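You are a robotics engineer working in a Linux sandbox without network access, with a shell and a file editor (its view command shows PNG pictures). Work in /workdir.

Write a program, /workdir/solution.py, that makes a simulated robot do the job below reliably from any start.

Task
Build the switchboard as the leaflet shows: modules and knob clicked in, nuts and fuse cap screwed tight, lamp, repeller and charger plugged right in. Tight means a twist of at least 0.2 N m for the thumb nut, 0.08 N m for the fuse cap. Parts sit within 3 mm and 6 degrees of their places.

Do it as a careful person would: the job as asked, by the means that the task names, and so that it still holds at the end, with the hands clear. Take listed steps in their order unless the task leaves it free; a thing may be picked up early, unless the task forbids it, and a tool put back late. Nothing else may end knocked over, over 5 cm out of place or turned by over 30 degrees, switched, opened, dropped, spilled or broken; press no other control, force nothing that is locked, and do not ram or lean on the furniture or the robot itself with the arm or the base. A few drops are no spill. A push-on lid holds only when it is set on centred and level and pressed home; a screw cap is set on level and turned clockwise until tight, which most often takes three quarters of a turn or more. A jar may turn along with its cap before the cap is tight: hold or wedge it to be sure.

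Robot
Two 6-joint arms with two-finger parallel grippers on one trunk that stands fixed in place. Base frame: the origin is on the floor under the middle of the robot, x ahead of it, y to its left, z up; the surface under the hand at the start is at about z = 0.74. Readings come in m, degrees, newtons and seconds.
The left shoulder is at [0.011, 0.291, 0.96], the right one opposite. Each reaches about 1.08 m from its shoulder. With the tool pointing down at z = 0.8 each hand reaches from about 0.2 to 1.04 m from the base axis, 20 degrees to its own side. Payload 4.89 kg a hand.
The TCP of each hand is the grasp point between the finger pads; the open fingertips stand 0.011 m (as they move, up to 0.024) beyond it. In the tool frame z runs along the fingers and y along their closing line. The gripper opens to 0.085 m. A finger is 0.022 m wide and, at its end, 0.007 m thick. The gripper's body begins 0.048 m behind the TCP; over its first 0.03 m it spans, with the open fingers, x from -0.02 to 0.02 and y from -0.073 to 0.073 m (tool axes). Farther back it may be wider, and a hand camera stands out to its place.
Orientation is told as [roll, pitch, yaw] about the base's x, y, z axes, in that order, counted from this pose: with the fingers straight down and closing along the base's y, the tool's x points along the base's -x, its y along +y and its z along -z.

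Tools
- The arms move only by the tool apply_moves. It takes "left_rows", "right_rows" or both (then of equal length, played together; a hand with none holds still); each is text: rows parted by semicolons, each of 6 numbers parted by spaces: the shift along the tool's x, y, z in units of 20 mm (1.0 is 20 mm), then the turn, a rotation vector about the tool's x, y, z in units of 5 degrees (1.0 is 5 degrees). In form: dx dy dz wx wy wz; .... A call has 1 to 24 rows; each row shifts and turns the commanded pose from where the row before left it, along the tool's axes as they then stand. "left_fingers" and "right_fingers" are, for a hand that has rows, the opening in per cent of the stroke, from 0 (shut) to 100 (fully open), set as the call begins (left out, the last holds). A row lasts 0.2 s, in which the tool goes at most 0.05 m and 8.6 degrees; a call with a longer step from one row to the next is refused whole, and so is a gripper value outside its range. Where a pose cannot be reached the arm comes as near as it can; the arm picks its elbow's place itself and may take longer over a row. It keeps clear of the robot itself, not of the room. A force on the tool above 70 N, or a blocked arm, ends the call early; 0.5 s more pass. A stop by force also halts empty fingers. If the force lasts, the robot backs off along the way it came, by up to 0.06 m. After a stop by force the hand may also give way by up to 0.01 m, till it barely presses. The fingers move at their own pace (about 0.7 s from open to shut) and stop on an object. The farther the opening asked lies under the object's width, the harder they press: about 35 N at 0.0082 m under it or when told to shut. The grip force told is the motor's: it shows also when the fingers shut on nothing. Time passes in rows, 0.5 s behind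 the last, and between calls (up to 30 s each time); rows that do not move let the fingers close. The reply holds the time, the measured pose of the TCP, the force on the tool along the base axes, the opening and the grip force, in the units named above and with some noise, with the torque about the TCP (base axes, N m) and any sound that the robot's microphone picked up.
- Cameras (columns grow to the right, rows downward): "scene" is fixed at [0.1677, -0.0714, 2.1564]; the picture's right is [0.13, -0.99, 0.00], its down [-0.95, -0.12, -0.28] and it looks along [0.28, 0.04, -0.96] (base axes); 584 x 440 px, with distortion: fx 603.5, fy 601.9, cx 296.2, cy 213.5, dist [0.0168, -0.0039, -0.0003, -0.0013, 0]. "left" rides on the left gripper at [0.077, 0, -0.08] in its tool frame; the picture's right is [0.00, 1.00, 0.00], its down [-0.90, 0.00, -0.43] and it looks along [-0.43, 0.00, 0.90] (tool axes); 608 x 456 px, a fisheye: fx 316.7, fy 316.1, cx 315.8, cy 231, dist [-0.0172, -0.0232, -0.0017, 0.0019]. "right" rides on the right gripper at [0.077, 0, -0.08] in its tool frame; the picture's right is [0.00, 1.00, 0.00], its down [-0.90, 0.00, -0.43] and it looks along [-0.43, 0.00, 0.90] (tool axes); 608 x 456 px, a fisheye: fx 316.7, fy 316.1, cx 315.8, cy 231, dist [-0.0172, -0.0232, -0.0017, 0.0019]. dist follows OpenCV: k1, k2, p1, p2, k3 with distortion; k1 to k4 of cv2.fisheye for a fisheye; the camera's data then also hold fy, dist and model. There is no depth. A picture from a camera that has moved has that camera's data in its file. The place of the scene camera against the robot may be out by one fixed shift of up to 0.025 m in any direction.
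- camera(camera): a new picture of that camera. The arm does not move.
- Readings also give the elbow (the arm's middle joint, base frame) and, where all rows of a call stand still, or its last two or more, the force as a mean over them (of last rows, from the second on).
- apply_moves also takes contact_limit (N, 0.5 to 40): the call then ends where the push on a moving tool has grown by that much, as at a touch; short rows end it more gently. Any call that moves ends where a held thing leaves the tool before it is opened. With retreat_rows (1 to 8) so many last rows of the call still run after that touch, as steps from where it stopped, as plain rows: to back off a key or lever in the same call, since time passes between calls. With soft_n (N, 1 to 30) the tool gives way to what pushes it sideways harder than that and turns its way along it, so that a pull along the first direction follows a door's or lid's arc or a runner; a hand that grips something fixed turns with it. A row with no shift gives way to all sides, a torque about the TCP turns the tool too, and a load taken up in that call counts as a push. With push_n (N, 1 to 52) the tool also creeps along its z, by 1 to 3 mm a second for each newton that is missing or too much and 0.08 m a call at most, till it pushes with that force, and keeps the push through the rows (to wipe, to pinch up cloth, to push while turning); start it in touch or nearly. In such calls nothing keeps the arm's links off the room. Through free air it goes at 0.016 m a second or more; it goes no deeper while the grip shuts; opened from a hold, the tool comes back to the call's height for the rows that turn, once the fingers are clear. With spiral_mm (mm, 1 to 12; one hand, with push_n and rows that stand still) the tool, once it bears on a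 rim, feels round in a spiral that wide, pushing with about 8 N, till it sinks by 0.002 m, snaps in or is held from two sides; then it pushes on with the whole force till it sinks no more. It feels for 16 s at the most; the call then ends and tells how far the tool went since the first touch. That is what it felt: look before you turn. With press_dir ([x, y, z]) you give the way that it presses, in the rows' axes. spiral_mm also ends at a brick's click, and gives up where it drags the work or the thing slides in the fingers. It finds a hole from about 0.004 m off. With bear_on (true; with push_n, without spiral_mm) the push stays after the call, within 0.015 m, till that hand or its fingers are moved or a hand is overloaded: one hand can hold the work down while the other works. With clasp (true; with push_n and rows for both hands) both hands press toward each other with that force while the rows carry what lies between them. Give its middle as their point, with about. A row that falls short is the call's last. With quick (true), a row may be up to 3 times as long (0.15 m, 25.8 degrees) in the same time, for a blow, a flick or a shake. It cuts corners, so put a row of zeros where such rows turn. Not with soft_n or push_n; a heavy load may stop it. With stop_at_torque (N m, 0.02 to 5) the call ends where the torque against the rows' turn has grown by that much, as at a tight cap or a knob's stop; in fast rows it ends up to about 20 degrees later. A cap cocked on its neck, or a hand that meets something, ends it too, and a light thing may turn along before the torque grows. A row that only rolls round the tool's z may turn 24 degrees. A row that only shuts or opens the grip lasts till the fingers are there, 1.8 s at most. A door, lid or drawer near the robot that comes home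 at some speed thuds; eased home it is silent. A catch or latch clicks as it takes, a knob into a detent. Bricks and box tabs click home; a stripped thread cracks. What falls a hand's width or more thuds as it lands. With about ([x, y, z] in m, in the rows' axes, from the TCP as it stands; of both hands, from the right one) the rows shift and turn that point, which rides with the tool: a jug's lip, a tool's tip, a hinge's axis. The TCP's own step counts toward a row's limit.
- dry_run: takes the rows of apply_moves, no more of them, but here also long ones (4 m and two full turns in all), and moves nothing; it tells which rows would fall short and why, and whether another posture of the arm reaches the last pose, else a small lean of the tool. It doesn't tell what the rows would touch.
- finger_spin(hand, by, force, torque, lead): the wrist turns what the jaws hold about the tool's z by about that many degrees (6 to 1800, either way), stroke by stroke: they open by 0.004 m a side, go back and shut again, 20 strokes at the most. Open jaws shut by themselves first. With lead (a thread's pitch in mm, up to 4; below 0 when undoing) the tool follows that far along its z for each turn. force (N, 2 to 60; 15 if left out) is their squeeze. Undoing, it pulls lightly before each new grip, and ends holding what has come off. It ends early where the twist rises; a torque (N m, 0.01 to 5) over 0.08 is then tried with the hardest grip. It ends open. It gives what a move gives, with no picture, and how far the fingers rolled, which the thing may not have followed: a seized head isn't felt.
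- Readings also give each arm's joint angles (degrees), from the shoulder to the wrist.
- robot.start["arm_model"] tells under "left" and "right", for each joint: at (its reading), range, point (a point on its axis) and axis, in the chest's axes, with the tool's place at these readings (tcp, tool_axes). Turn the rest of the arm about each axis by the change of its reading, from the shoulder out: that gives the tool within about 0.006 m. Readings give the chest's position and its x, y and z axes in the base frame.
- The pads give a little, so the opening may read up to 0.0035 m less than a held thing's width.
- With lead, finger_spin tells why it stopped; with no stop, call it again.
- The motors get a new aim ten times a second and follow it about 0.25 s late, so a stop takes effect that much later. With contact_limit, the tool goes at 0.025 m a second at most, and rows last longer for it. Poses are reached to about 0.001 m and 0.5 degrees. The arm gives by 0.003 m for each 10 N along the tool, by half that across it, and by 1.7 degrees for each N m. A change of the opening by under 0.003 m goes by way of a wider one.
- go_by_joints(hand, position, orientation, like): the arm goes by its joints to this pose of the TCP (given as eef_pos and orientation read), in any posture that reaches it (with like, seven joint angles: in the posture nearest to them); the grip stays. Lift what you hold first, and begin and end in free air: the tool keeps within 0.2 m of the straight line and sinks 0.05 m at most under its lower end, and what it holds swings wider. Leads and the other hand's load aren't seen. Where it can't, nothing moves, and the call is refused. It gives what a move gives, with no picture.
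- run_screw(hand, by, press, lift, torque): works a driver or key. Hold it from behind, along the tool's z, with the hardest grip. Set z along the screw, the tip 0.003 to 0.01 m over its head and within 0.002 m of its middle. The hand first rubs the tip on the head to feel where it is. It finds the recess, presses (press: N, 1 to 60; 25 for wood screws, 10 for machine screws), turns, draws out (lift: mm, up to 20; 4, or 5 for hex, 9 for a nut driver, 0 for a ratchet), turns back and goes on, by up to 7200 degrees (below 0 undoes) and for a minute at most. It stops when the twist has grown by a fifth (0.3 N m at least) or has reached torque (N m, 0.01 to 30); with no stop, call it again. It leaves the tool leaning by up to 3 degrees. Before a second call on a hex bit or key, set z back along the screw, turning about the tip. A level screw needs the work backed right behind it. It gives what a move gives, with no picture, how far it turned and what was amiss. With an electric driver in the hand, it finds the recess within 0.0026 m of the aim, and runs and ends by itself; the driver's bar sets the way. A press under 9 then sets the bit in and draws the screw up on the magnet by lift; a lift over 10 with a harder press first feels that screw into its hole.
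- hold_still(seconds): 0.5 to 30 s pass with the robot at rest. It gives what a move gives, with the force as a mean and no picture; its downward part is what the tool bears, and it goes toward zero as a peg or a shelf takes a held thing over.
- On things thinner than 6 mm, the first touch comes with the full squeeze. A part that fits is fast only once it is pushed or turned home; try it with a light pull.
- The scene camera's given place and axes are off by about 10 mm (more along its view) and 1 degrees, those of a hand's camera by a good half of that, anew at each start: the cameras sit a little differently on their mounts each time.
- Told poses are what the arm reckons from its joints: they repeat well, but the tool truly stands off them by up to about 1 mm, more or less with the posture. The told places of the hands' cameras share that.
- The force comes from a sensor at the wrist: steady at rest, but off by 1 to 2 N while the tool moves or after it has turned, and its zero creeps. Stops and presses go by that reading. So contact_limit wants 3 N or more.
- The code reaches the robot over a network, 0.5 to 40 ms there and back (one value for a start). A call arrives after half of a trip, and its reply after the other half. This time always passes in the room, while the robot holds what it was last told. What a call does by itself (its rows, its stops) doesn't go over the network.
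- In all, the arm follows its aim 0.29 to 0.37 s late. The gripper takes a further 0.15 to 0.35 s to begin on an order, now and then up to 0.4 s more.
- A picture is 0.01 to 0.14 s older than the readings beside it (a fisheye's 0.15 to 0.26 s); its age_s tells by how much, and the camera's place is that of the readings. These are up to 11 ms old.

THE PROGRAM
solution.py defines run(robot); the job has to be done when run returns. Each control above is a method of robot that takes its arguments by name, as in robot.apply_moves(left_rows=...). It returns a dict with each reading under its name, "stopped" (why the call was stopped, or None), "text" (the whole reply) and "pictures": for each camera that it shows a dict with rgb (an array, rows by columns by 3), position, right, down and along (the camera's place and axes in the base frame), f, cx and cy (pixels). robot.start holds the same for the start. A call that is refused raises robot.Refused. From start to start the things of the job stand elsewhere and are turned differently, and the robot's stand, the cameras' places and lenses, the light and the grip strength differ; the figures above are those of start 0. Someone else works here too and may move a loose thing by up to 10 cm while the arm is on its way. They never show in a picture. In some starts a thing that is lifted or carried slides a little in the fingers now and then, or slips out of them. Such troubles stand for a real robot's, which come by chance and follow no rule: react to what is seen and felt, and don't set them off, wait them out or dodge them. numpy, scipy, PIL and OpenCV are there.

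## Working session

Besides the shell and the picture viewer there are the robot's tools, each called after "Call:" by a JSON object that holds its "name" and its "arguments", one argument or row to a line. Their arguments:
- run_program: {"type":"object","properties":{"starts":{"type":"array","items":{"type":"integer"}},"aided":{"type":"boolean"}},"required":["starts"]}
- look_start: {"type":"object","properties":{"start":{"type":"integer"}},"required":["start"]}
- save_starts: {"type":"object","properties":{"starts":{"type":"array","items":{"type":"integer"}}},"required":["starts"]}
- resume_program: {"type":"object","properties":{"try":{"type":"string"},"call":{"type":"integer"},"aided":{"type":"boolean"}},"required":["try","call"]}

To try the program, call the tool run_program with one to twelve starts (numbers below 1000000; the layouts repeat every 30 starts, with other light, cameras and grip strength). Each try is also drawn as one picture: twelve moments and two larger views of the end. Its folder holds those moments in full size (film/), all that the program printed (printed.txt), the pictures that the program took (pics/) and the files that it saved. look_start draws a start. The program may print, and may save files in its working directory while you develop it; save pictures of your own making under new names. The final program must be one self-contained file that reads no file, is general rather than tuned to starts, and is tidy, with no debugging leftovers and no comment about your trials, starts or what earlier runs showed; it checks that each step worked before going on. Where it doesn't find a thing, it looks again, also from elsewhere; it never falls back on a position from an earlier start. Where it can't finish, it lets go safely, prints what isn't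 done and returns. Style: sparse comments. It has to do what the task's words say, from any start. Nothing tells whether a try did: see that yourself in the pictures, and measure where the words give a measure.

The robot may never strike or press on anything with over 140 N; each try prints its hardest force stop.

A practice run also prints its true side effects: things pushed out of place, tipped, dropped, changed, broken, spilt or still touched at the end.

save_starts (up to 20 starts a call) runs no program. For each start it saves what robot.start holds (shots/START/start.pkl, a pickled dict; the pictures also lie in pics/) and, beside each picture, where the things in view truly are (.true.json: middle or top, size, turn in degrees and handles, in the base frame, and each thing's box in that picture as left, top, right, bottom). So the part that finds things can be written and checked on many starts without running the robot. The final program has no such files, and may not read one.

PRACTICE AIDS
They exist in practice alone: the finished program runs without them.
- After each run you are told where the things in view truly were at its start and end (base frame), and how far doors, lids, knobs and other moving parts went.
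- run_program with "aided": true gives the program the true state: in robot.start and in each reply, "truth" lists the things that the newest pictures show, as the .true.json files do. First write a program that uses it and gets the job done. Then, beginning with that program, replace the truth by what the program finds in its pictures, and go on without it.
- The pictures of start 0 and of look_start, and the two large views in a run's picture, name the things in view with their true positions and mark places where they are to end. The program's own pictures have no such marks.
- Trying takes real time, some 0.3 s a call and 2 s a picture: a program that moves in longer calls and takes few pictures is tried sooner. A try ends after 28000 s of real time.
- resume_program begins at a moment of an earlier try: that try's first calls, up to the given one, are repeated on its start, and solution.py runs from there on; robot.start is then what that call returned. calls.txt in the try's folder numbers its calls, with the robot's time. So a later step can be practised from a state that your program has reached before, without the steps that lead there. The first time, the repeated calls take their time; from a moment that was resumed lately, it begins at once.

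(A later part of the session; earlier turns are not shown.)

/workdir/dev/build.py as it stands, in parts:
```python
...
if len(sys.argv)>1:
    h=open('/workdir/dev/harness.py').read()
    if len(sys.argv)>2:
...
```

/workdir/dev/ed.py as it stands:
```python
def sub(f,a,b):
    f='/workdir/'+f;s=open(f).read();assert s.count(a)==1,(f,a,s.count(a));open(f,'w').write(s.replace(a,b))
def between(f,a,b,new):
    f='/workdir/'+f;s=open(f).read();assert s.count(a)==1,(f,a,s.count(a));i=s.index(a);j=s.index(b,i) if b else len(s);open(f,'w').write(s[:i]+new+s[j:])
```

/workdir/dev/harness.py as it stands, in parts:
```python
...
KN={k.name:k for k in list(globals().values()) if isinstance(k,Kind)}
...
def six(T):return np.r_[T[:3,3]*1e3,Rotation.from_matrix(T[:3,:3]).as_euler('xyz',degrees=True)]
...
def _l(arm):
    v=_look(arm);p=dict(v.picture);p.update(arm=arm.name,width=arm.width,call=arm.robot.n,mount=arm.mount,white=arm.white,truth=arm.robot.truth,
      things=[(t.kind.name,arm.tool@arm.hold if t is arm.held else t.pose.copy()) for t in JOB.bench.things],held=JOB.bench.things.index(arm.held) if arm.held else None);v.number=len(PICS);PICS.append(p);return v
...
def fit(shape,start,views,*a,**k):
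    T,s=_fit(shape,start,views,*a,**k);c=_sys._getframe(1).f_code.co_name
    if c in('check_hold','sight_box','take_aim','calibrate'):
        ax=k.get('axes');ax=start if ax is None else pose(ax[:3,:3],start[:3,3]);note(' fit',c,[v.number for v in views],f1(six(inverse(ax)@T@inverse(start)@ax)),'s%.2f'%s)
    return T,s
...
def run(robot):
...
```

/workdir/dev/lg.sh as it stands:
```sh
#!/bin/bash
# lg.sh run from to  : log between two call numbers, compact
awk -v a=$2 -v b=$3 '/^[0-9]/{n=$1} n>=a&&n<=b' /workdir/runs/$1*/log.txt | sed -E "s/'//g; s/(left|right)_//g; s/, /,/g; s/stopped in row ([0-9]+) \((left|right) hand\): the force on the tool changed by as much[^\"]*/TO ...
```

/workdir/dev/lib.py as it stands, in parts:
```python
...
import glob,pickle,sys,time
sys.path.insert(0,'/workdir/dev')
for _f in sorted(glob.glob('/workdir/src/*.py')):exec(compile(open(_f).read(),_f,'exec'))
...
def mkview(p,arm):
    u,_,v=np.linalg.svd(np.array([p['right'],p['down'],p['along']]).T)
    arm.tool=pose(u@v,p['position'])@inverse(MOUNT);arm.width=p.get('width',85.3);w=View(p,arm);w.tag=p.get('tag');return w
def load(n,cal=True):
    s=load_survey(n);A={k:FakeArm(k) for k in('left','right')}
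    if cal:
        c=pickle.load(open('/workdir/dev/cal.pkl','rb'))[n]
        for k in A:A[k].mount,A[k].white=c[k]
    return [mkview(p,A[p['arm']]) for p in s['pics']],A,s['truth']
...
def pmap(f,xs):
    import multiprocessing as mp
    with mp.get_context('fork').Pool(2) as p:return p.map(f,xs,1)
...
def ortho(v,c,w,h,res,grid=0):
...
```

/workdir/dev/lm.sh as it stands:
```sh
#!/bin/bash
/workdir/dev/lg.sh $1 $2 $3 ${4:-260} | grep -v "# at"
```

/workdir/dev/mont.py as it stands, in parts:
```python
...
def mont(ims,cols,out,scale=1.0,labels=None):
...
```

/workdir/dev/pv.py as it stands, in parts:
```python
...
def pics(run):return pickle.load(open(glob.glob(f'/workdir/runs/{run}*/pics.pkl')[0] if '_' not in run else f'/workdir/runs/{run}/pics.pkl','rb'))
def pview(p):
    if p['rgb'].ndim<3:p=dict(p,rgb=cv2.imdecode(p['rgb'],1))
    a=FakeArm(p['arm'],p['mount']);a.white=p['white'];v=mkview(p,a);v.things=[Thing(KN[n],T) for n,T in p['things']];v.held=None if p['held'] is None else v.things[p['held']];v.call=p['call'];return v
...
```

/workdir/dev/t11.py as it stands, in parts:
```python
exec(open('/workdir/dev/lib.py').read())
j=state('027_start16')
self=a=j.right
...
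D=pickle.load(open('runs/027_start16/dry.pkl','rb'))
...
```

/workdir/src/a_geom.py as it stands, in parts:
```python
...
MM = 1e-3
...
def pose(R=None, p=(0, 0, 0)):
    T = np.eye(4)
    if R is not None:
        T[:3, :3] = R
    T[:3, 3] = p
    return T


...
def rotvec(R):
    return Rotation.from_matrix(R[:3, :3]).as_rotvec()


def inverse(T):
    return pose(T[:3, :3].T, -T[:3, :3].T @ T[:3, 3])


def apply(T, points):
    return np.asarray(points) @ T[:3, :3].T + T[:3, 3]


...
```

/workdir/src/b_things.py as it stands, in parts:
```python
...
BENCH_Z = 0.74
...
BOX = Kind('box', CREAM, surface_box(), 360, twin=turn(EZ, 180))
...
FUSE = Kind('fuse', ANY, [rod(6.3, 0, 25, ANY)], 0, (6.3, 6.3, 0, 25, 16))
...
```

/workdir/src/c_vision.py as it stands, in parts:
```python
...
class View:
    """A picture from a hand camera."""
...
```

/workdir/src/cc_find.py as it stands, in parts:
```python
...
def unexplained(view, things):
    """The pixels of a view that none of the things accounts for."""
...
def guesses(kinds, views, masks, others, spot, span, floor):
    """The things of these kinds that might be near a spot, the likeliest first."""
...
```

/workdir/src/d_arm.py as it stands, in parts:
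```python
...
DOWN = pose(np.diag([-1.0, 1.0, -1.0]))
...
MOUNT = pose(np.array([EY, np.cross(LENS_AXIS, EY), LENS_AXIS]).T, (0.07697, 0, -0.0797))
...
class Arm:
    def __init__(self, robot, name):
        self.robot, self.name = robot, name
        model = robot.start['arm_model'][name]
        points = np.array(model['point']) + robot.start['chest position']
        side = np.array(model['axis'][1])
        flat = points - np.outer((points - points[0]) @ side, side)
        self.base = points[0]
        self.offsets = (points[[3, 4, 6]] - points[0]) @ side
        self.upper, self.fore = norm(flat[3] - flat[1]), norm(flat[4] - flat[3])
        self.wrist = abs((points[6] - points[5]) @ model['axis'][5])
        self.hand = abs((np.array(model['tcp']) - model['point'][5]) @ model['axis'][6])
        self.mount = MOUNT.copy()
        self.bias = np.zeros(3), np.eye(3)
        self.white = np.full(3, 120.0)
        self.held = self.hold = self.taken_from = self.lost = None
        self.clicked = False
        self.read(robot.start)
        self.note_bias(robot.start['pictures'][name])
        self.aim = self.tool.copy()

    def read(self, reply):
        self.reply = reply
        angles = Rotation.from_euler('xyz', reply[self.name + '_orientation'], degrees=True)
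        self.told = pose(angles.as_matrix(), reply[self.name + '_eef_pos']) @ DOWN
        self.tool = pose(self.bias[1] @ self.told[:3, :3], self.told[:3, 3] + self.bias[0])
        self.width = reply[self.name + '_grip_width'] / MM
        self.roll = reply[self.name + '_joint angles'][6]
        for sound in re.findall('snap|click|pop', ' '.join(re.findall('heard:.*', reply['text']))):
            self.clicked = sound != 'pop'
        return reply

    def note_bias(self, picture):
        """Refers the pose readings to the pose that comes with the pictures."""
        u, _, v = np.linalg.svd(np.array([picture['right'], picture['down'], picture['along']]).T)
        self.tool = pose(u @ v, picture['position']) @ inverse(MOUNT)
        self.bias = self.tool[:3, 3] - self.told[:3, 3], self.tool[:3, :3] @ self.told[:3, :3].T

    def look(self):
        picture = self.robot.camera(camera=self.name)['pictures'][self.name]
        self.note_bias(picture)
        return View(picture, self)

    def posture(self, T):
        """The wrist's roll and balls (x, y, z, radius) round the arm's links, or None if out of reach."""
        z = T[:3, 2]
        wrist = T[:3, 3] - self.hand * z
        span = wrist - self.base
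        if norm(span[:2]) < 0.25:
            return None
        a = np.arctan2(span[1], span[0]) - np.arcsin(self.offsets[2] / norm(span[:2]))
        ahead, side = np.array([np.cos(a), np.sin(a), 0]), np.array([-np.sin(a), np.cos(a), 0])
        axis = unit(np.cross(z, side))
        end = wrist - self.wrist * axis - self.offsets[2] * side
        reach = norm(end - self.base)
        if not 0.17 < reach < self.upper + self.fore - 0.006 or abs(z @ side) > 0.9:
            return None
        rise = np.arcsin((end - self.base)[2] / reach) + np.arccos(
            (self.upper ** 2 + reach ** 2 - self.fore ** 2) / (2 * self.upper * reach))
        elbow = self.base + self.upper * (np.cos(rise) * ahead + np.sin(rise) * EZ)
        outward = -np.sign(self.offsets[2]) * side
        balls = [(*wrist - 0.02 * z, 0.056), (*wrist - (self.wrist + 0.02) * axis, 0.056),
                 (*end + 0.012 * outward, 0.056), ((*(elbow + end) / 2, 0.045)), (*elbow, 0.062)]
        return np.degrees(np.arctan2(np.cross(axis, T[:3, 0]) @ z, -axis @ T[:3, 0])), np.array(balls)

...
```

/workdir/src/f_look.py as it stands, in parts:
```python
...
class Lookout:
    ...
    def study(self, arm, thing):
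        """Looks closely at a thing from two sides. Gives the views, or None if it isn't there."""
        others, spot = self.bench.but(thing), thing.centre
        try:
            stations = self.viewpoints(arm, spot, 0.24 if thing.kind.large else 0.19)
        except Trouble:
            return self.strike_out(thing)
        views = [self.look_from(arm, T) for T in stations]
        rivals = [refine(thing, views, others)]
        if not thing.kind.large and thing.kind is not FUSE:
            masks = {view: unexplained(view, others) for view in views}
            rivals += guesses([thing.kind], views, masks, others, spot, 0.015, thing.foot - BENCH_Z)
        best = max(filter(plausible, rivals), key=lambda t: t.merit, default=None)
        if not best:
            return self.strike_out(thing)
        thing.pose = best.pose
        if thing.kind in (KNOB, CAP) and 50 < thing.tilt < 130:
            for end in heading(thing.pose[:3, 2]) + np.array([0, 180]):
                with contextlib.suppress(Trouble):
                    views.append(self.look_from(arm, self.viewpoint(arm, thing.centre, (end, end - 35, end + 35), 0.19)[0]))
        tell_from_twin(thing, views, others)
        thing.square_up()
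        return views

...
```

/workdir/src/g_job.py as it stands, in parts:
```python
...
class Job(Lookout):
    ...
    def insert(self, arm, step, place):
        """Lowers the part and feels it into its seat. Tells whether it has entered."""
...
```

```bash
cd /workdir && cat > dev/t13.py <<'EOF'
from pv import *
def go(run):
    P=pics(run);out=[]
    B=dict(P[16]['things'])['box']
    for ids,m in(((4,5,6),16),((13,14,15),len(P)-1)):
        A=[];b=[];Z=[]
        for i in ids:
            p=dict(P[i]);p['mount']=P[m]['mount'];v=pview(p)
            T,s=fit(BOX.shape,B,[v],(6,6,6,1,1,2),(10,6,4,3,3));R=(v.tool@DOWN)[:2,:2]
            A.append(np.c_[np.eye(2),R]);b.append((apply(T,BOX.shape.centre)-apply(B,BOX.shape.centre))[:2]*1e3);Z.append([T[2,3]*1e3-740,*np.degrees(R.T@rotvec(T@inverse(B))[:2])])
        x,res,*_=np.linalg.lstsq(np.vstack(A),np.concatenate(b),rcond=None)
        out.append(f"{run[-2:]} {p['arm'][0]} fwd,left {x[2:]} res {res} z,tilt {np.mean(Z,0)} mount {six(p['mount']@inverse(MOUNT))} age {[round(P[i].get('age_s',0),2) for i in ids]} f {p['f']:.1f} {p['cy']:.1f}")
    return out
for o in pmap(go,[r.split('/')[-1] for r in sorted(glob.glob('runs/028*'))]):print('\n'.join(o))
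EOF
python dev/t13.py | sed -E 's/ +/ /g'
```

```text
31 l fwd,left [-0.27 -0.39] res [0.01] z,tilt [ 0.57 -0.01 -0.06] mount [ 1.89 6.49 7.41 -0.07 0.36 -0.41] age [0.19, 0.2, 0.21] f 316.7 231.0
31 r fwd,left [-0.38 -0.32] res [0.01] z,tilt [-1.73 -0.03 0. ] mount [-5.79 4.53 0.63 -0.41 -0.15 0.05] age [0.23, 0.25, 0.23] f 316.7 231.0
32 l fwd,left [-0.34 -0.06] res [0.02] z,tilt [ 0.58 0. -0.02] mount [ 3.38 -1.21 -1.28 0.1 0.22 -0.28] age [0.18, 0.18, 0.19] f 316.7 231.0
32 r fwd,left [-0.54 -0.19] res [0.] z,tilt [-0.26 0. -0.05] mount [ 3.93 4.31 -6.09 -0.46 0.36 0.1 ] age [0.24, 0.23, 0.22] f 316.7 231.0
37 l fwd,left [-0.5 -0.08] res [0.05] z,tilt [ 0.18 -0.06 -0.09] mount [-0.25 0.84 -3.59 -0.31 -0.12 0.21] age [0.2, 0.18, 0.2] f 316.7 231.0
37 r fwd,left [-0.36 -0.17] res [0.1] z,tilt [-0.31 0. -0.08] mount [-4.67 -0.2 4.16 0.37 0.02 -0.43] age [0.23, 0.21, 0.23] f 316.7 231.0
38 l fwd,left [-0.31 -0.03] res [0.] z,tilt [ 0.65 0. -0.03] mount [ 3.11 4.79 -6.04 -0.29 -0.55 -0.2 ] age [0.22, 0.23, 0.22] f 316.7 231.0
38 r fwd,left [-0.39 -0.12] res [0.09] z,tilt [-0.57 0.01 -0.01] mount [-0.15 0.28 -1.9 0.16 0.49 -0.23] age [0.23, 0.23, 0.26] f 316.7 231.0
39 l fwd,left [-0.55 -0.2 ] res [0.16] z,tilt [ 0.76 -0.04 -0.06] mount [-0.89 5.62 -1.74 0.47 -0.16 -0.94] age [0.2, 0.19, 0.18] f 316.7 231.0
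39 r fwd,left [-0.55 0.09] res [0.] z,tilt [ 0.43 -0.08 -0.03] mount [ 7.75 0.91 -12.14 -0.39 0.06 0.29] age [0.21, 0.21, 0.22] f 316.7 231.0
40 l fwd,left [-0.37 -0.11] res [0.2] z,tilt [ 0.54 0.02 -0.02] mount [ 2.92 1.44 6.08 0.54 0.54 -0.47] age [0.19, 0.17, 0.18] f 316.7 231.0
40 r fwd,left [-0.43 -0. ] res [0.01] z,tilt [ 0.45 -0.02 -0.06] mount [-1.32 4.71 -4.13 -0.42 -0.43 0.35] age [0.17, 0.17, 0.18] f 316.7 231.0
44 l fwd,left [-0.21 0.12] res [0.04] z,tilt [ 0.22 -0.02 -0. ] mount [-1.06 3.71 -0.7 0.38 -0.74 -0.02] age [0.23, 0.23, 0.22] f 316.7 231.0
44 r fwd,left [-0.35 -0.13] res [0.02] z,tilt [-0.25 0.03 -0.03] mount [-10.11 2.79 4.93 -0.09 0.08 0.07] age [0.24, 0.24, 0.21] f 316.7 231.0
45 l fwd,left [-0.32 0.1 ] res [0.03] z,tilt [ 0.52 -0.04 -0.04] mount [ 1.49 5.97 5.23 -0.31 -0.5 0.22] age [0.24, 0.23, 0.23] f 316.7 231.0
45 r fwd,left [-3.25 -0.13] res [0.05] z,tilt [-2.39 -0.04 -0.1 ] mount [-4.86 -1.75 -7.27 -0.26 -0.31 0.01] age [0.2, 0.2, 0.22] f 316.7 231.0
48 l fwd,left [-0.04 -0.29] res [0.] z,tilt [0.47 0.03 0. ] mount [ 7.56 3.55 -3.48 -0.23 0.41 -0.12] age [0.2, 0.19, 0.18] f 316.7 231.0
48 r fwd,left [-0.2 -0.21] res [0.01] z,tilt [-0.06 0.04 0.01] mount [ 1.55 3.43 3.25 -0.3 0.12 -0.35] age [0.24, 0.26, 0.25] f 316.7 231.0
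49 l fwd,left [-0.19 -0.2 ] res [0.16] z,tilt [-0.16 0.02 0.01] mount [ 3.37 -3.19 2.65 -0.08 -0.25 -0.3 ] age [0.16, 0.16, 0.19] f 316.7 231.0
49 r fwd,left [-0.3 -0.15] res [0.04] z,tilt [0.12 0.02 0.01] mount [ 2.94 2.69 -0. -0.19 -0.4 0.54] age [0.2, 0.2, 0.2] f 316.7 231.0
51 l fwd,left [-0.28 -0.16] res [0.02] z,tilt [ 1.14 0.01 -0.03] mount [-0.34 2.03 8.67 0. 0.31 -0.58] age [0.24, 0.24, 0.25] f 316.7 231.0
51 r fwd,left [-0.34 -0.2 ] res [0.18] z,tilt [-0.47 -0.09 -0.01] mount [ 3.26 -5.52 -2.51 0.66 -0.17 -0.66] age [0.18, 0.18, 0.18] f 316.7 231.0
52 l fwd,left [-0.4 -0.49] res [0.] z,tilt [ 0.32 -0.01 -0.01] mount [-5.3 3.05 6.49 -0.15 -0.18 0.02] age [0.19, 0.19, 0.19] f 316.7 231.0
52 r fwd,left [-0.39 -0.05] res [0.] z,tilt [ 0.45 -0.01 -0.02] mount [ 6.77 -4.42 -8.94 -0.58 -0.16 -0.29] age [0.19, 0.19, 0.19] f 316.7 231.0
```

```bash
cd /workdir && cat > dev/t13.py <<'EOF'
from pv import *
for run in [r.split('/')[-1] for r in sorted(glob.glob('runs/028*'))]:
    C=pickle.load(open(f'runs/{run}/chk.pkl','rb'))
    print(run,[ (C[k]['arms']['right'][0]['bias'][0]*1e3).round(1).tolist() for k in ('s0','s1','s2','end')],np.degrees(rotvec(C['s0']['arms']['right'][0]['bias'][1])))
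EOF
python dev/t13.py | sed -E 's/ +/ /g'; dev/lm.sh 028_start45 26 34 150
```

```text
028_start31 [[0.2, -0.2, -0.4], [0.2, -0.2, -0.4], [0.4, -0.4, -0.1], [0.1, -0.6, -0.1]] [-0.08 0.04 -0.09]
028_start32 [[0.5, -0.0, -0.2], [0.5, -0.0, -0.2], [0.5, 0.2, -0.3], [0.4, 0.2, 0.1]] [ 0.08 -0.04 -0.02]
028_start37 [[-0.1, -0.2, -0.6], [-0.1, -0.2, -0.6], [-0.1, -0.2, -0.1], [-0.1, -0.5, -0.4]] [ 0.05 -0.04 -0.08]
028_start38 [[0.3, 0.2, 0.0], [0.3, 0.2, 0.0], [-0.1, 0.1, 0.0], [0.0, 0.3, 0.1]] [-0.05 0.02 0.02]
028_start39 [[0.1, 0.1, 0.1], [0.1, 0.1, 0.1], [0.1, 0.2, -0.2], [-0.1, -0.2, -0.0]] [0.01 0.02 0.04]
028_start40 [[-0.0, 0.1, -0.1], [-0.0, 0.1, -0.1], [0.2, 0.1, -0.1], [-0.0, 0.3, 0.1]] [ 0.04 -0.06 0. ]
028_start44 [[-0.2, 0.3, 0.1], [-0.2, 0.3, 0.1], [-0.1, 0.2, 0.3], [-0.3, 0.3, -0.4]] [0.05 0.02 0.06]
028_start45 [[1.8, -2.7, -2.1], [1.8, -2.7, -2.1], [-0.6, -3.2, -1.5], [-0.7, -3.5, -0.3]] [ 0.03 -0.03 0.16]
028_start48 [[-0.3, 0.1, -0.1], [-0.3, 0.1, -0.1], [-0.3, -0.2, -0.0], [-0.5, -0.1, -0.3]] [0.06 0.03 0.04]
028_start49 [[-0.0, 0.3, -0.0], [-0.0, 0.3, -0.0], [0.1, 0.3, -0.1], [0.1, -0.4, -0.1]] [0. 0.11 0.07]
028_start51 [[-0.1, 0.4, -0.6], [-0.1, 0.4, -0.6], [0.0, -0.0, -0.2], [0.2, -0.1, 0.0]] [-0.12 -0.11 -0.06]
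028_start52 [[0.3, -0.1, -0.1], [0.3, -0.1, -0.1], [0.0, -0.3, 0.1], [-0.2, -0.3, -0.2]] [-0.01 0.07 -0. ]
26 t48 r {fingers: 100.0,rows: 9} p[ 423.1 -199.5 938.9] o[0.2,11.7,0.1] F[0.7,-0.2,0.0] M[0.04,0.1,-0.01] w85.2 g0.0
27 pic 12
28 t52 r {fingers: 100.0,rows: 13} p[596.9 82. 903.3] o[-0.1,-4.4,-49.3] F[-1.8,-0.2,0.4] M[0.08,-0.28,0.03] w85.2 g0.2
29 pic 13
30 t56 r {fingers: 100.0,rows: 16} p[592.6 36.3 904. ] o[-0.1,-4.4,40.5] F[1.0,-0.2,0.0] M[-0.01,0.18,-0.02] w85.2 g0.1
31 pic 14
32 t59 r {fingers: 100.0,rows: 16} p[636.8 31.5 904.6] o[0.0,-4.4,130.5] F[2.8,-1.6,-0.3] M[0.1,0.48,-0.03] w85.2 g0.1
33 pic 15
# fit calibrate [15,14,13,7,8,9,10,11,12] 0.3 -0.7 -1.7 0.0 -0.0 -0.4 s0.74
# fit calibrate [15,14,13,7,8,9,10,11,12] -0.8 -0.7 -1.6 0.0 -0.1 0.1 s0.61
34 t66 r {rows: 21} p[ 403.5 -339.3 1050.9] o[0.2,0.2,0.1] F[0.4,0.2,0.0] M[-0.02,0.05,0.0] w85.2 g0.1
# leaflet 894.2 69.8 741.0 -0.2 0.1 0.8
# box 612.9 56.3 740.0 0.0 0.0 -4.4
# cover 706.9 342.3 762.2 0.0 -0.0 84.8
# grid 483.7 367.2 761.0 -8.8 -5.8 50.3
# parts tray 640.4 -266.1 738.0 -0.2 -0.1 -0.2
# red socket 698.0 -254.3 746.1 -0.4 -0.1 86.5
# repeller 779.2 -307.3 762.8 0.3 0.5 114.8
# lamp 763.3 -180.4 762.9 0.0 -0.7 90.3
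# thumb nut 522.8 -186.9 746.0 1.9 1.2 -0.8
# thumb nut 497.8 -240.1 746.3 -3.2 4.7 1.9
# white socket 680.6 -158.4 746.9 -0.6 -0.4 119.9
# fuse module 600.5 -244.4 746.3 -1.1 1.7 89.3
# switch 601.0 -199.4 747.4 -2.0 -0.4 89.4
# switch 597.4 -118.6 743.1 -14.5 1.2 9.8
# pilot light 600.7 -287.9 747.0 -1.0 0.3 89.5
# dimmer 600.4 -332.1 747.1 -0.9 0.7 90.0
# switch 647.8 -507.8 739.5 0.8 1.0 80.9
# knob 726.9 -406.5 743.1 27.0 -3.1 5.9
# black socket 683.3 -342.6 745.0 -1.4 -0.2 52.5
# charger 831.4 -429.1 746.6 76.1 4.6 -130.2
# fuse cap 512.8 -345.7 746.3 0.4 -2.0 -3.3
# fuse 656.0 -451.8 738.7 -0.2 -0.3 -1.1
# STEP 0 grid
CHK s0 34
```

```bash
cd /workdir && dev/lm.sh 028_start31 107 136 170 | grep -v "fit check"; grep -h "refine sits" runs/028*/log.txt | grep -E "\[[0-9]+, " | awk '{k=$4; z=$(NF-5); s=substr($(NF-1),2); if(!(k in n)){mn[k]=z;mx[k]=z;ms[k]=s}; n[k]++; if(z<mn[k])mn[k]=z; if(z>mx[k])mx[k]=z; if(s<ms[k])ms[k]=s; t=sqrt($(NF-4)^2+$(NF-3)^2); if(t>mt[k])mt[k]=t} END{for(k in n)print k,n[k],mn[k],mx[k],ms[k],mt[k]}'
```

```text
107 t224 r {rows: 4} p[ 695.3 -235.2 821.7] o[0.5,0.0,16.4] F[0.3,0.0,-1.0] M[-0.02,0.04,-0.03] w47.1 g38.4
108 t227 r {rows: 13} p[ 556.5 -108.5 857.2] o[-0.1,0.1,4.3] F[-0.4,0.0,-0.4] M[0.01,-0.06,0.01] w47.1 g38.2
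109 pic 33
# fit sight_box [33] 1.7 0.1 -2.5 0.0 0.0 0.3 s0.70
# fit take_aim [33] 0.2 -0.1 0.0 0.0 0.0 0.0 s0.79
110 t228 r {soft_n: 30,rows: 1} p[ 556.5 -108.5 857.3] o[-0.1,0.1,4.3] F[0.1,0.1,-0.2] M[-0.01,0.01,0.01] w47.1 g38.3
111 t230 r {soft_n: 30,rows: 4} p[ 558.2 -105.8 847.9] o[-0.1,0.1,4.3] F[0.5,0.1,0.1] M[-0.02,0.07,0.01] w47.1 g38.3
112 t232 r {contact_limit: 4,rows: 11} p[ 558.1 -105.7 821.4] o[-0.1,0.1,4.3] F[-0.1,-0.6,0.2] M[0.1,-0.06,0.01] w47.1 g38.3 ["TOUCH11"]
# insert True 0.1 -0.1 0.7 -0.0 0.2 0.3
113 t234 r {push_n: 24,rows: 5} p[ 558.4 -105.7 821. ] o[0.4,0.0,4.4] F[-5.0,-3.7,23.5] M[0.28,0.12,0.04] w47.1 g39.0
114 t236 r {push_n: 32,rows: 5} p[ 558.6 -105.5 820.8] o[0.1,-0.1,4.2] F[-7.2,-3.9,30.5] M[0.05,0.16,-0.03] w47.1 g38.7
115 t238 r {fingers: 62.25,rows: 3} p[ 559. -105.2 820.8] o[0.0,0.1,4.3] F[-0.4,-0.4,-0.7] M[0.04,-0.05,0.0] w53.1 g0.0
116 t239 r {soft_n: 30,rows: 1} p[ 559. -105.2 820.8] o[0.0,0.1,4.3] F[0.1,-0.2,0.0] M[0.03,0.01,0.0] w53.1 g0.1
117 t241 r {rows: 7} p[ 558.7 -105.6 875.9] o[0.0,0.0,4.3] F[-0.1,0.1,0.0] M[0.01,-0.01,-0.01] w53.1 g0.1
118 pic 34
# fit sight_box [34] -0.4 0.9 0.7 0.0 0.0 -0.2 s0.69
# refine sits white socket [34] -0.5 0.4 1.6 2.0 2.2 -0.2 s0.79 l0.88
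# EVENT TROUBLE the white socket is not fast in its seat
119 t242 r {fingers: 69.28,rows: 3} p[ 558.7 -105.6 875.9] o[0.0,0.0,3.8] F[-0.3,-0.2,-0.2] M[0.06,-0.05,0.0] w59.1 g0.0
120 t243 r {soft_n: 30,rows: 1} p[ 558.7 -105.6 875.9] o[0.0,0.0,3.8] F[0.0,0.0,0.0] M[0.0,0.01,0.0] w59.1 g0.0
121 t245 r {rows: 7} p[ 559.5 -105.3 931.5] o[0.0,0.0,3.8] F[-0.1,-0.1,-0.1] M[0.0,0.0,0.01] w59.1 g0.0
# STEP 1 white socket
122 t249 r {fingers: 100.0,rows: 14} p[ 553.9 -118.9 882.8] o[0.1,-4.5,77.6] F[1.4,-1.3,-1.4] M[0.15,0.2,-0.04] w85.2 g0.0
123 pic 35
124 t253 r {fingers: 100.0,rows: 16} p[ 545.3 -103.7 883.7] o[0.3,-4.3,-12.9] F[0.1,0.2,1.0] M[-0.02,0.03,0.05] w85.2 g0.0
125 pic 36
# refine study white socket [35,36] 0.7 -2.4 -0.4 -0.1 0.3 0.1 s0.85 l0.89
# study white socket 559.2 -106.0 775.7 -0.0 0.0 94.2
# plan (cost 0.01 lean 0 w47 slack 6/3,0.0 0.0 45.6 180.0 0.0 90.0,559.2 -106.0 775.7 -0.0 0.0 94.2)
126 t256 r {fingers: 69.17,rows: 7} p[ 559. -105.7 856.2] o[0.1,-0.3,4.4] F[0.1,-0.1,0.5] M[0.01,0.02,0.02] w59.1 g0.1
127 pic 37
# refine grip white socket [37] 0.2 0.7 0.2 0.2 -0.2 0.1 s0.89 l0.88
# refine grip white socket [35,36,37,37] 0.0 0.4 0.1 0.1 0.2 0.0 s0.87 l0.89
128 t257 r {soft_n: 30,rows: 1} p[ 559. -105.7 856.3] o[0.1,-0.3,4.4] F[-0.2,-0.1,0.0] M[0.01,-0.03,0.0] w59.1 g0.2
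129 t259 r {soft_n: 30,rows: 3} p[ 557.9 -105.2 850.3] o[0.0,0.1,4.4] F[-0.1,-0.1,-0.2] M[0.0,-0.03,-0.01] w59.1 g0.1
130 t260 r {soft_n: 30,rows: 2} p[ 559.3 -105.7 849.2] o[0.0,0.1,4.4] F[-0.2,0.1,0.1] M[-0.01,-0.01,0.01] w59.1 g0.1
131 t262 r {contact_limit: 6,rows: 2} p[ 559.3 -105.8 820.9] o[0.0,0.2,4.4] F[0.5,0.3,0.0] M[-0.04,0.05,0.02] w59.1 g0.0
132 t263 r {fingers: 0.0,rows: 3} p[ 558.8 -104.9 821.1] o[0.0,0.2,4.4] F[0.7,-0.5,-0.1] M[0.02,0.08,0.01] w47.1 g38.9
133 t265 r {push_n: 24,rows: 5} p[ 559.1 -104.9 820.9] o[0.3,0.2,4.5] F[-4.5,-3.3,23.4] M[0.08,0.28,0.07] w47.1 g38.3
134 t267 r {push_n: 32,rows: 5} p[ 559.3 -104.8 820.8] o[0.1,0.0,4.4] F[-3.7,-2.8,29.9] M[-0.03,0.31,0.01] w46.8 g38.5
135 t269 r {fingers: 61.9,rows: 3} p[ 559.3 -104.9 819.8] o[0.0,0.1,4.4] F[0.5,0.0,-0.1] M[0.02,0.05,0.0] w52.5 g0.0
136 t270 r {soft_n: 30,rows: 1} p[ 559.3 -104.9 819.8] o[0.0,0.1,4.4] F[0.0,0.0,0.1] M[0.0,-0.01,0.0] w52.5 g0.1
repeller 10 -0.6 0.4 0.79 1.67631
thumb 20 -1.9 0.7 0.73 2.64008
charger 10 -1.7 0.0 0.57 1.89737
knob 10 -0.9 0.3 0.73 2.63059
lamp 10 -0.8 0.4 0.64 1.39284
fuse 10 -2.0 -0.5 0.70 1.5
```

```bash
cd /workdir && cat > dev/t14.py <<'EOF'
from pv import *
P=pics('028_start39');ids=[i for i,p in enumerate(P) if p['arm']=='left'];print(ids)
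ims=[ortho(pview(P[i]),(.61,.37,.748),520,560,.0007,.05) for i in (1,ids[-5],ids[-4])]
mont(ims,3,'view/a.png',1,list('abc'))
EOF
python dev/t14.py; cat dev/dims.py | head -40
```

```text
[0, 1, 2, 3, 4, 5, 6, 16, 17, 18, 19, 20, 66, 67, 68, 69, 70]
from lib import *
if not hasattr(View,'agreement'):View.agreement=lambda s,p,c:1
def dims(f,D,items,free=None,reaches=(5,4,3,3,3),spread=(3,3,3,3,3,3),sway=(.3,.08),dsig=1.,he=(1e-5,1e-5)):
    """items: dict(T,views). Schur-eliminates poses and per-view sway."""
    free=free or list(D);bb=lambda D:np.array([[s.low,s.high] for s in f(D)]);b0=bb(D)
    dB=[(bb({**D,k:D[k]+.01})-b0)/.01 for k in free];nD=len(free)
    for reach in reaches:
        sh=Shape(f(D));lo=np.array([s.low for s in sh.solids]);hi=np.array([s.high for s in sh.solids]);P=[]
        for it in items:
            T=it['T'];c=apply(T,sh.centre);N=12+6*len(it['views']);Js=[];es=[]
            for i,v in enumerate(it['views']):
                e=Edges(v,sh,T,reach,it.get('others',()))
                if not e.count:continue
                J=np.zeros((e.count,nD+N));ow=sh.owner[e.index];u=(sh.edges[e.index,:3]-lo[ow])/(hi-lo)[ow]
                for k,d in enumerate(dB):J[:,k]=np.sum((d[ow,0]*(1-u)+d[ow,1]*u)*(e.slope@T[:3,:3]),1)
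                J[:,nD:nD+3]=J[:,nD+6+6*i:nD+9+6*i]=e.slope;J[:,nD+3:nD+6]=J[:,nD+9+6*i:nD+12+6*i]=np.cross(e.points-c,e.slope);J[:,-6:-3]=-e.slope@v.tool[:3,:3];J[:,-3:]=-np.cross(e.points-v.tool[:3,3],e.slope)@v.tool[:3,:3];Js.append(J);es.append(e)
            sp=it.get('spread',spread)
            pr=1/np.r_[np.array(sp[:3])*MM,np.radians(sp[3:]),([sway[0]*MM]*3+[np.radians(sway[1])]*3)*len(it['views']),[he[0]*MM]*3,[np.radians(he[1])]*3]**2
            P.append(dict(J=np.concatenate(Js),pr=pr,x=np.zeros(N),c=c,**{n:np.concatenate([getattr(e,n) for e in es]) for n in('offset','strength','length')}))
        xd=np.zeros(nD)
        for blur in np.geomspace(reach/2,.6,8):
            S=np.eye(nD)/dsig**2*len(items);g=np.zeros(nD)
            for p in P:
                J=p['J'];pull=p['strength']*np.exp(-.5*((p['offset']-(J@np.r_[xd,p['x']])[:,None])/blur)**2);hold=pull.sum(1)+1e-9;w=hold/(hold+.25)*p['length']/(2*blur**2)
                H=J.T@(J*w[:,None]);b=J.T@(w*(pull*p['offset']).sum(1)/hold);Hi=np.linalg.inv(H[nD:,nD:]+np.diag(p['pr']));p['k']=Hi,H[nD:,:nD],b[nD:]
                S+=H[:nD,:nD]-H[:nD,nD:]@Hi@H[nD:,:nD];g+=b[:nD]-H[:nD,nD:]@Hi@b[nD:];p['sup']=p['length']@pull.max(1)/p['length'].sum()
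            xd=np.linalg.solve(S,g)
            for p in P:Hi,B,b=p['k'];p['x']=Hi@(b-B@xd)
        for k,v in zip(free,xd):D[k]+=v
        for it,p in zip(items,P):it['T']=shift(*p['x'][:3])@about(p['c'],pose(rotation(p['x'][3:6])))@it['T'];it['sup']=p['sup'];it['sway']=p['x'][6:].reshape(-1,6)*([1e3]*3+[57.3]*3)
    print({k:round(float(D[k]),2) for k in free},'support %.3f'%np.mean([p['sup'] for p in P]))
    return Shape(f(D))
```

View /workdir/view/a.png

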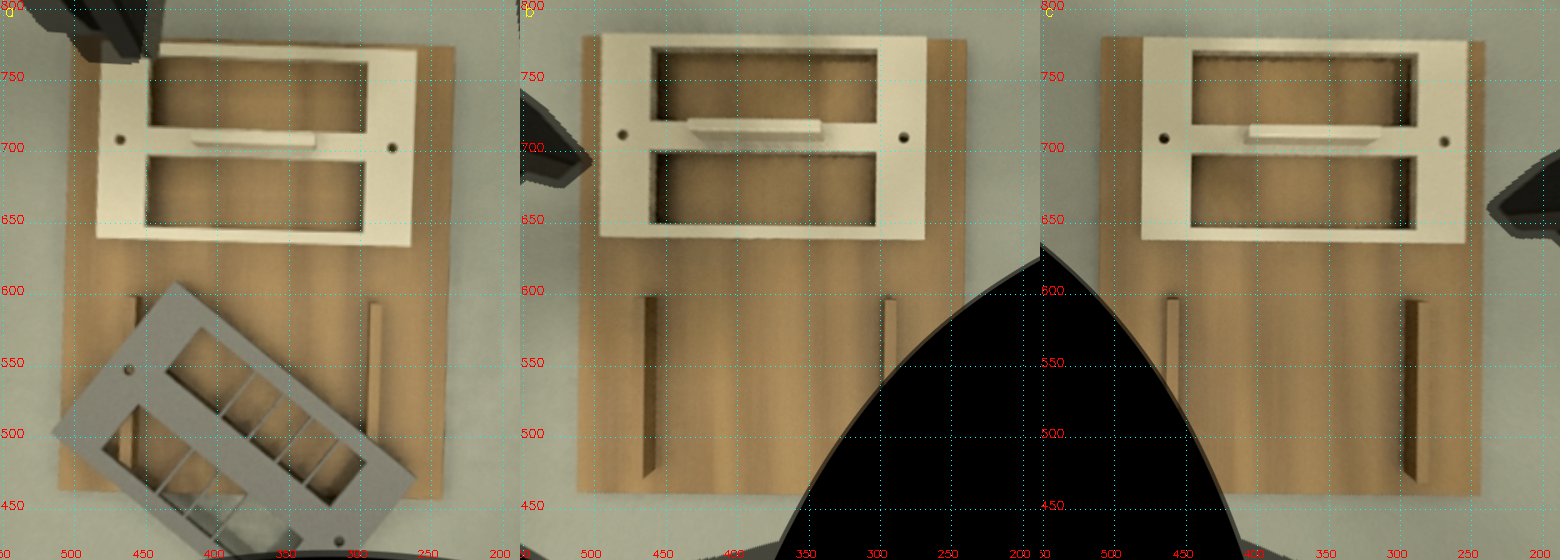

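```bash
cd /workdir && grep -B3 "slipped out" runs/02[3-8]*/log.txt | grep -v "#    at" | cut -c1-210 | sed -E "s/runs\///; s/\/log.txt//; s/ +/ /g" | head -30; grep -h "EVENT TROUBLE" runs/02[5-8]*/log.txt | sed -E 's/the (red|white|black) socket|the (switch|grid|lamp|charger|thumb nut|fuse cap|knob|cover)/X/' | sort | uniq -c
```

```text
024_start11-44 t105 l {'contact_limit': 6, 'left_rows': 2} p[496.5 313.3 776.6] o[-3.6, -2.7, 49.6] F[0.0, 0.2, 0.0] M[-0.03, -0.04, 0.0] w62.3 g0.1 
024_start11-45 t106 l {'left_fingers': 0.0, 'left_rows': 3} p[496.4 313.4 776.6] o[-3.6, -2.7, 49.6] F[-0.2, 0.4, 0.5] M[-0.04, 0.01, -0.02] w50.2 g37.4 
024_start11-46 t108 l {'left_rows': 4} p[496.2 313.1 806.7] o[-3.7, -2.8, 49.6] F[0.2, 0.2, 0.0] M[-0.05, 0.01, -0.03] w0.0 g28.3 ['stopped in row 4 (left hand): the held thing left the tool; the 
024_start11:# EVENT TROUBLE the grid slipped out
--
024_start11-315 t640 l {'left_fingers': 0.0, 'left_rows': 3} p[774.2 319.3 798.1] o[0.1, 0.2, 78.0] F[-0.8, -0.3, 0.7] M[-0.01, -0.08, 0.0] w8.0 g37.5 
024_start11-316 t641 l {'left_rows': 4} p[774.3 319.3 828.2] o[0.1, 0.2, 78.0] F[-0.7, -0.3, -1.6] M[0.05, -0.05, -0.02] w8.0 g37.7 
024_start11-317 t643 l {'left_rows': 18} p[764.7 191.3 895.2] o[0.2, 0.3, 51.0] F[-0.8, 0.1, -1.4] M[0.03, -0.12, 0.0] w0.0 g30.9 ['heard: thud', 'stopped in row 10 (left hand): the held thing lef
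024_start11:# EVENT TROUBLE the cover slipped out
--
024_start4-300 t608 l {'contact_limit': 6, 'left_rows': 2} p[714.6 347.5 798. ] o[-0.1, -0.2, 85.5] F[0.2, 0.0, 0.0] M[0.01, 0.02, -0.01] w20.4 g0.1 
024_start4-301 t610 l {'left_fingers': 0.0, 'left_rows': 3} p[714.6 347.5 797.9] o[-0.1, -0.2, 85.0] F[-0.3, -0.2, -0.5] M[0.05, -0.07, 0.01] w8.2 g22.0 
024_start4-302 t611 l {'left_rows': 4} p[714.4 347.4 828.4] o[-0.1, -0.2, 85.0] F[-0.3, 0.2, -1.1] M[0.01, -0.06, -0.01] w0.0 g16.3 
024_start4:# EVENT TROUBLE the cover slipped out
--
026_start0-312 t620 l {'left_fingers': 0.0, 'left_rows': 3} p[704.4 382.9 798.3] o[0.2, -0.2, -80.2] F[-0.3, -0.7, 0.4] M[0.03, -0.02, 0.0] w8.1 g34.8 
026_start0-313 t621 l {'left_rows': 4} p[704. 382.9 828.2] o[0.1, -0.2, -80.2] F[-0.1, -0.9, -0.5] M[0.14, 0.01, -0.01] w8.1 g34.5 
026_start0-314 t625 l {'left_rows': 22} p[523.3 121.1 895.3] o[0.1, -0.2, -61.1] F[0.3, 1.0, 0.3] M[-0.13, 0.01, -0.01] w0.0 g27.0 ['heard: thud', 'stopped in row 16 (left hand): the held thing le
026_start0:# EVENT TROUBLE the cover slipped out
--
026_start0-390 t927 r {'right_fingers': 0.0, 'right_rows': 3} p[ 456. -199.5 770.9] o[-0.3, 0.0, 30.0] F[0.1, 0.1, -0.2] M[-0.03, 0.05, 0.0] w25.7 g35.2 
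026_start0-391 t929 r {'right_rows': 4} p[ 456.1 -199.3 801. ] o[-0.3, 0.0, 30.0] F[0.2, -0.4, -1.4] M[0.03, 0.02, -0.01] w25.7 g35.0 
026_start0-392 t931 r {'right_rows': 17} p[ 442.7 -108.2 861.7] o[-0.2, 0.1, 31.3] F[0.8, -0.4, -0.2] M[0.03, 0.12, 0.01] w0.0 g28.7 ['stopped in row 8 (right hand): the held thing left the tool;
026_start0:# EVENT TROUBLE the thumb nut slipped out
      8 # EVENT TROUBLE X does not go in
     13 # EVENT TROUBLE X has moved
      1 # EVENT TROUBLE X has slid too far in the fingers
     51 # EVENT TROUBLE X is not fast in its seat
      2 # EVENT TROUBLE X slipped out
      3 # EVENT TROUBLE the arm fell short
      5 # EVENT TROUBLE the fingers missed X
      1 # EVENT TROUBLE the fuse lies askew in the fingers
      4 # EVENT TROUBLE the fuse module is not fast in its seat
```

```bash
cd /workdir
cat > /tmp/e.py <<'EOF'
import sys;sys.path.insert(0,'/workdir/dev')
from ed import *
sub('src/d_arm.py','''        self.mount = MOUNT.copy()
        self.bias = np.zeros(3), np.eye(3)
''','')
between('src/d_arm.py','''        self.note_bias(robot.start''','''        self.width = reply''','''        picture = robot.start['pictures'][name]
        axes = Rotation.from_matrix(np.array([picture['right'], picture['down'], picture['along']]).T)
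        self.mount = inverse(self.tool) @ pose(axes.as_matrix(), picture['position'])
        self.aim = self.tool.copy()

    def read(self, reply):
        self.reply = reply
        angles = Rotation.from_euler('xyz', reply[self.name + '_orientation'], degrees=True)
        self.tool = pose(angles.as_matrix(), reply[self.name + '_eef_pos']) @ DOWN
''')
between('src/d_arm.py','''    def note_bias''','''    def posture''','''    def look(self):
        return View(self.robot.camera(camera=self.name)['pictures'][self.name], self)

''')
sub('dev/harness.py','p.update(arm=arm.name,','p.update(tool=arm.tool.copy(),arm=arm.name,')
sub('dev/lib.py',"arm.tool=pose(u@v,p['position'])@inverse(MOUNT);","arm.tool=p.get('tool',pose(u@v,p['position'])@inverse(MOUNT));")
sub('src/f_look.py','''        if not thing.kind.large and thing.kind is not FUSE:
            masks = {view: unexplained(view, others) for view in views}
            rivals += guesses([thing.kind], views, masks, others, spot, 0.015, thing.foot - BENCH_Z)
''','''        if thing.kind is not FUSE:
            masks = {view: unexplained(view, others) for view in views}
            rivals += guesses([thing.kind], views, masks, others, spot, 7 * thing.kind.cell + 3 * MM, thing.foot - BENCH_Z)
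''')
EOF
python /tmp/e.py; grep -n "told\|bias" src/*.py dev/harness.py; python - <<'EOF'
import sys;sys.path.insert(0,'/workdir/dev')
from pv import *
print({k.name:round(k.cell*1e3,1) for k in KN.values()})
# how far do told and picture poses differ at picture time (from the logs)
for run in('028_start48','028_start37'):
    P=pics(run);L={int(l.split()[0]):l for l in open(f'runs/{run}/log.txt') if l[0].isdigit()};D=[]
    for p in P:
        if p['arm']!='right':continue
        l=L[p['call']-1];q=np.array(re.search(r' p\[([^]]*)\]',l)[1].split(),float)/1e3;o=eval(re.search(r' o(\[[^]]*\])',l)[1])
        T=pose(Rotation.from_euler('xyz',o,degrees=True).as_matrix(),q)@DOWN
        u,_,v=np.linalg.svd(np.array([p['right'],p['down'],p['along']]).T);T2=pose(u@v,p['position'])@inverse(MOUNT)
        D.append(np.r_[(T2-T)[:3,3]*1e3,np.degrees(rotvec(T2@inverse(T)))])
    print(np.mean(D,0),np.std(D,0),np.abs(D-np.mean(D,0)).max(0))
EOF
```

```text
{'box': np.float64(9.0), 'grid': np.float64(8.8), 'cover': np.float64(8.8), 'white socket': np.float64(2.6), 'red socket': np.float64(2.6), 'black socket': np.float64(2.6), 'switch': np.float64(2.1), 'fuse module': np.float64(2.2), 'pilot light': np.float64(2.2), 'dimmer': np.float64(2.3), 'thumb nut': np.float64(1.5), 'fuse': np.float64(1.5), 'knob': np.float64(1.5), 'fuse cap': np.float64(1.5), 'lamp': np.float64(2.7), 'repeller': np.float64(2.3), 'charger': np.float64(2.5), 'parts tray': np.float64(9.0), 'leaflet': np.float64(9.0)}
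[-0.23 -0.06 -0.17  0.05  0.08 -0.01] [0.16 0.16 0.15 0.03 0.03 0.03] [0.39 0.58 0.38 0.08 0.07 0.07]
[-0.1  -0.07 -0.08  0.02 -0.02 -0.06] [0.15 0.16 0.17 0.03 0.03 0.03] [0.59 0.4  0.48 0.07 0.12 0.07]
```

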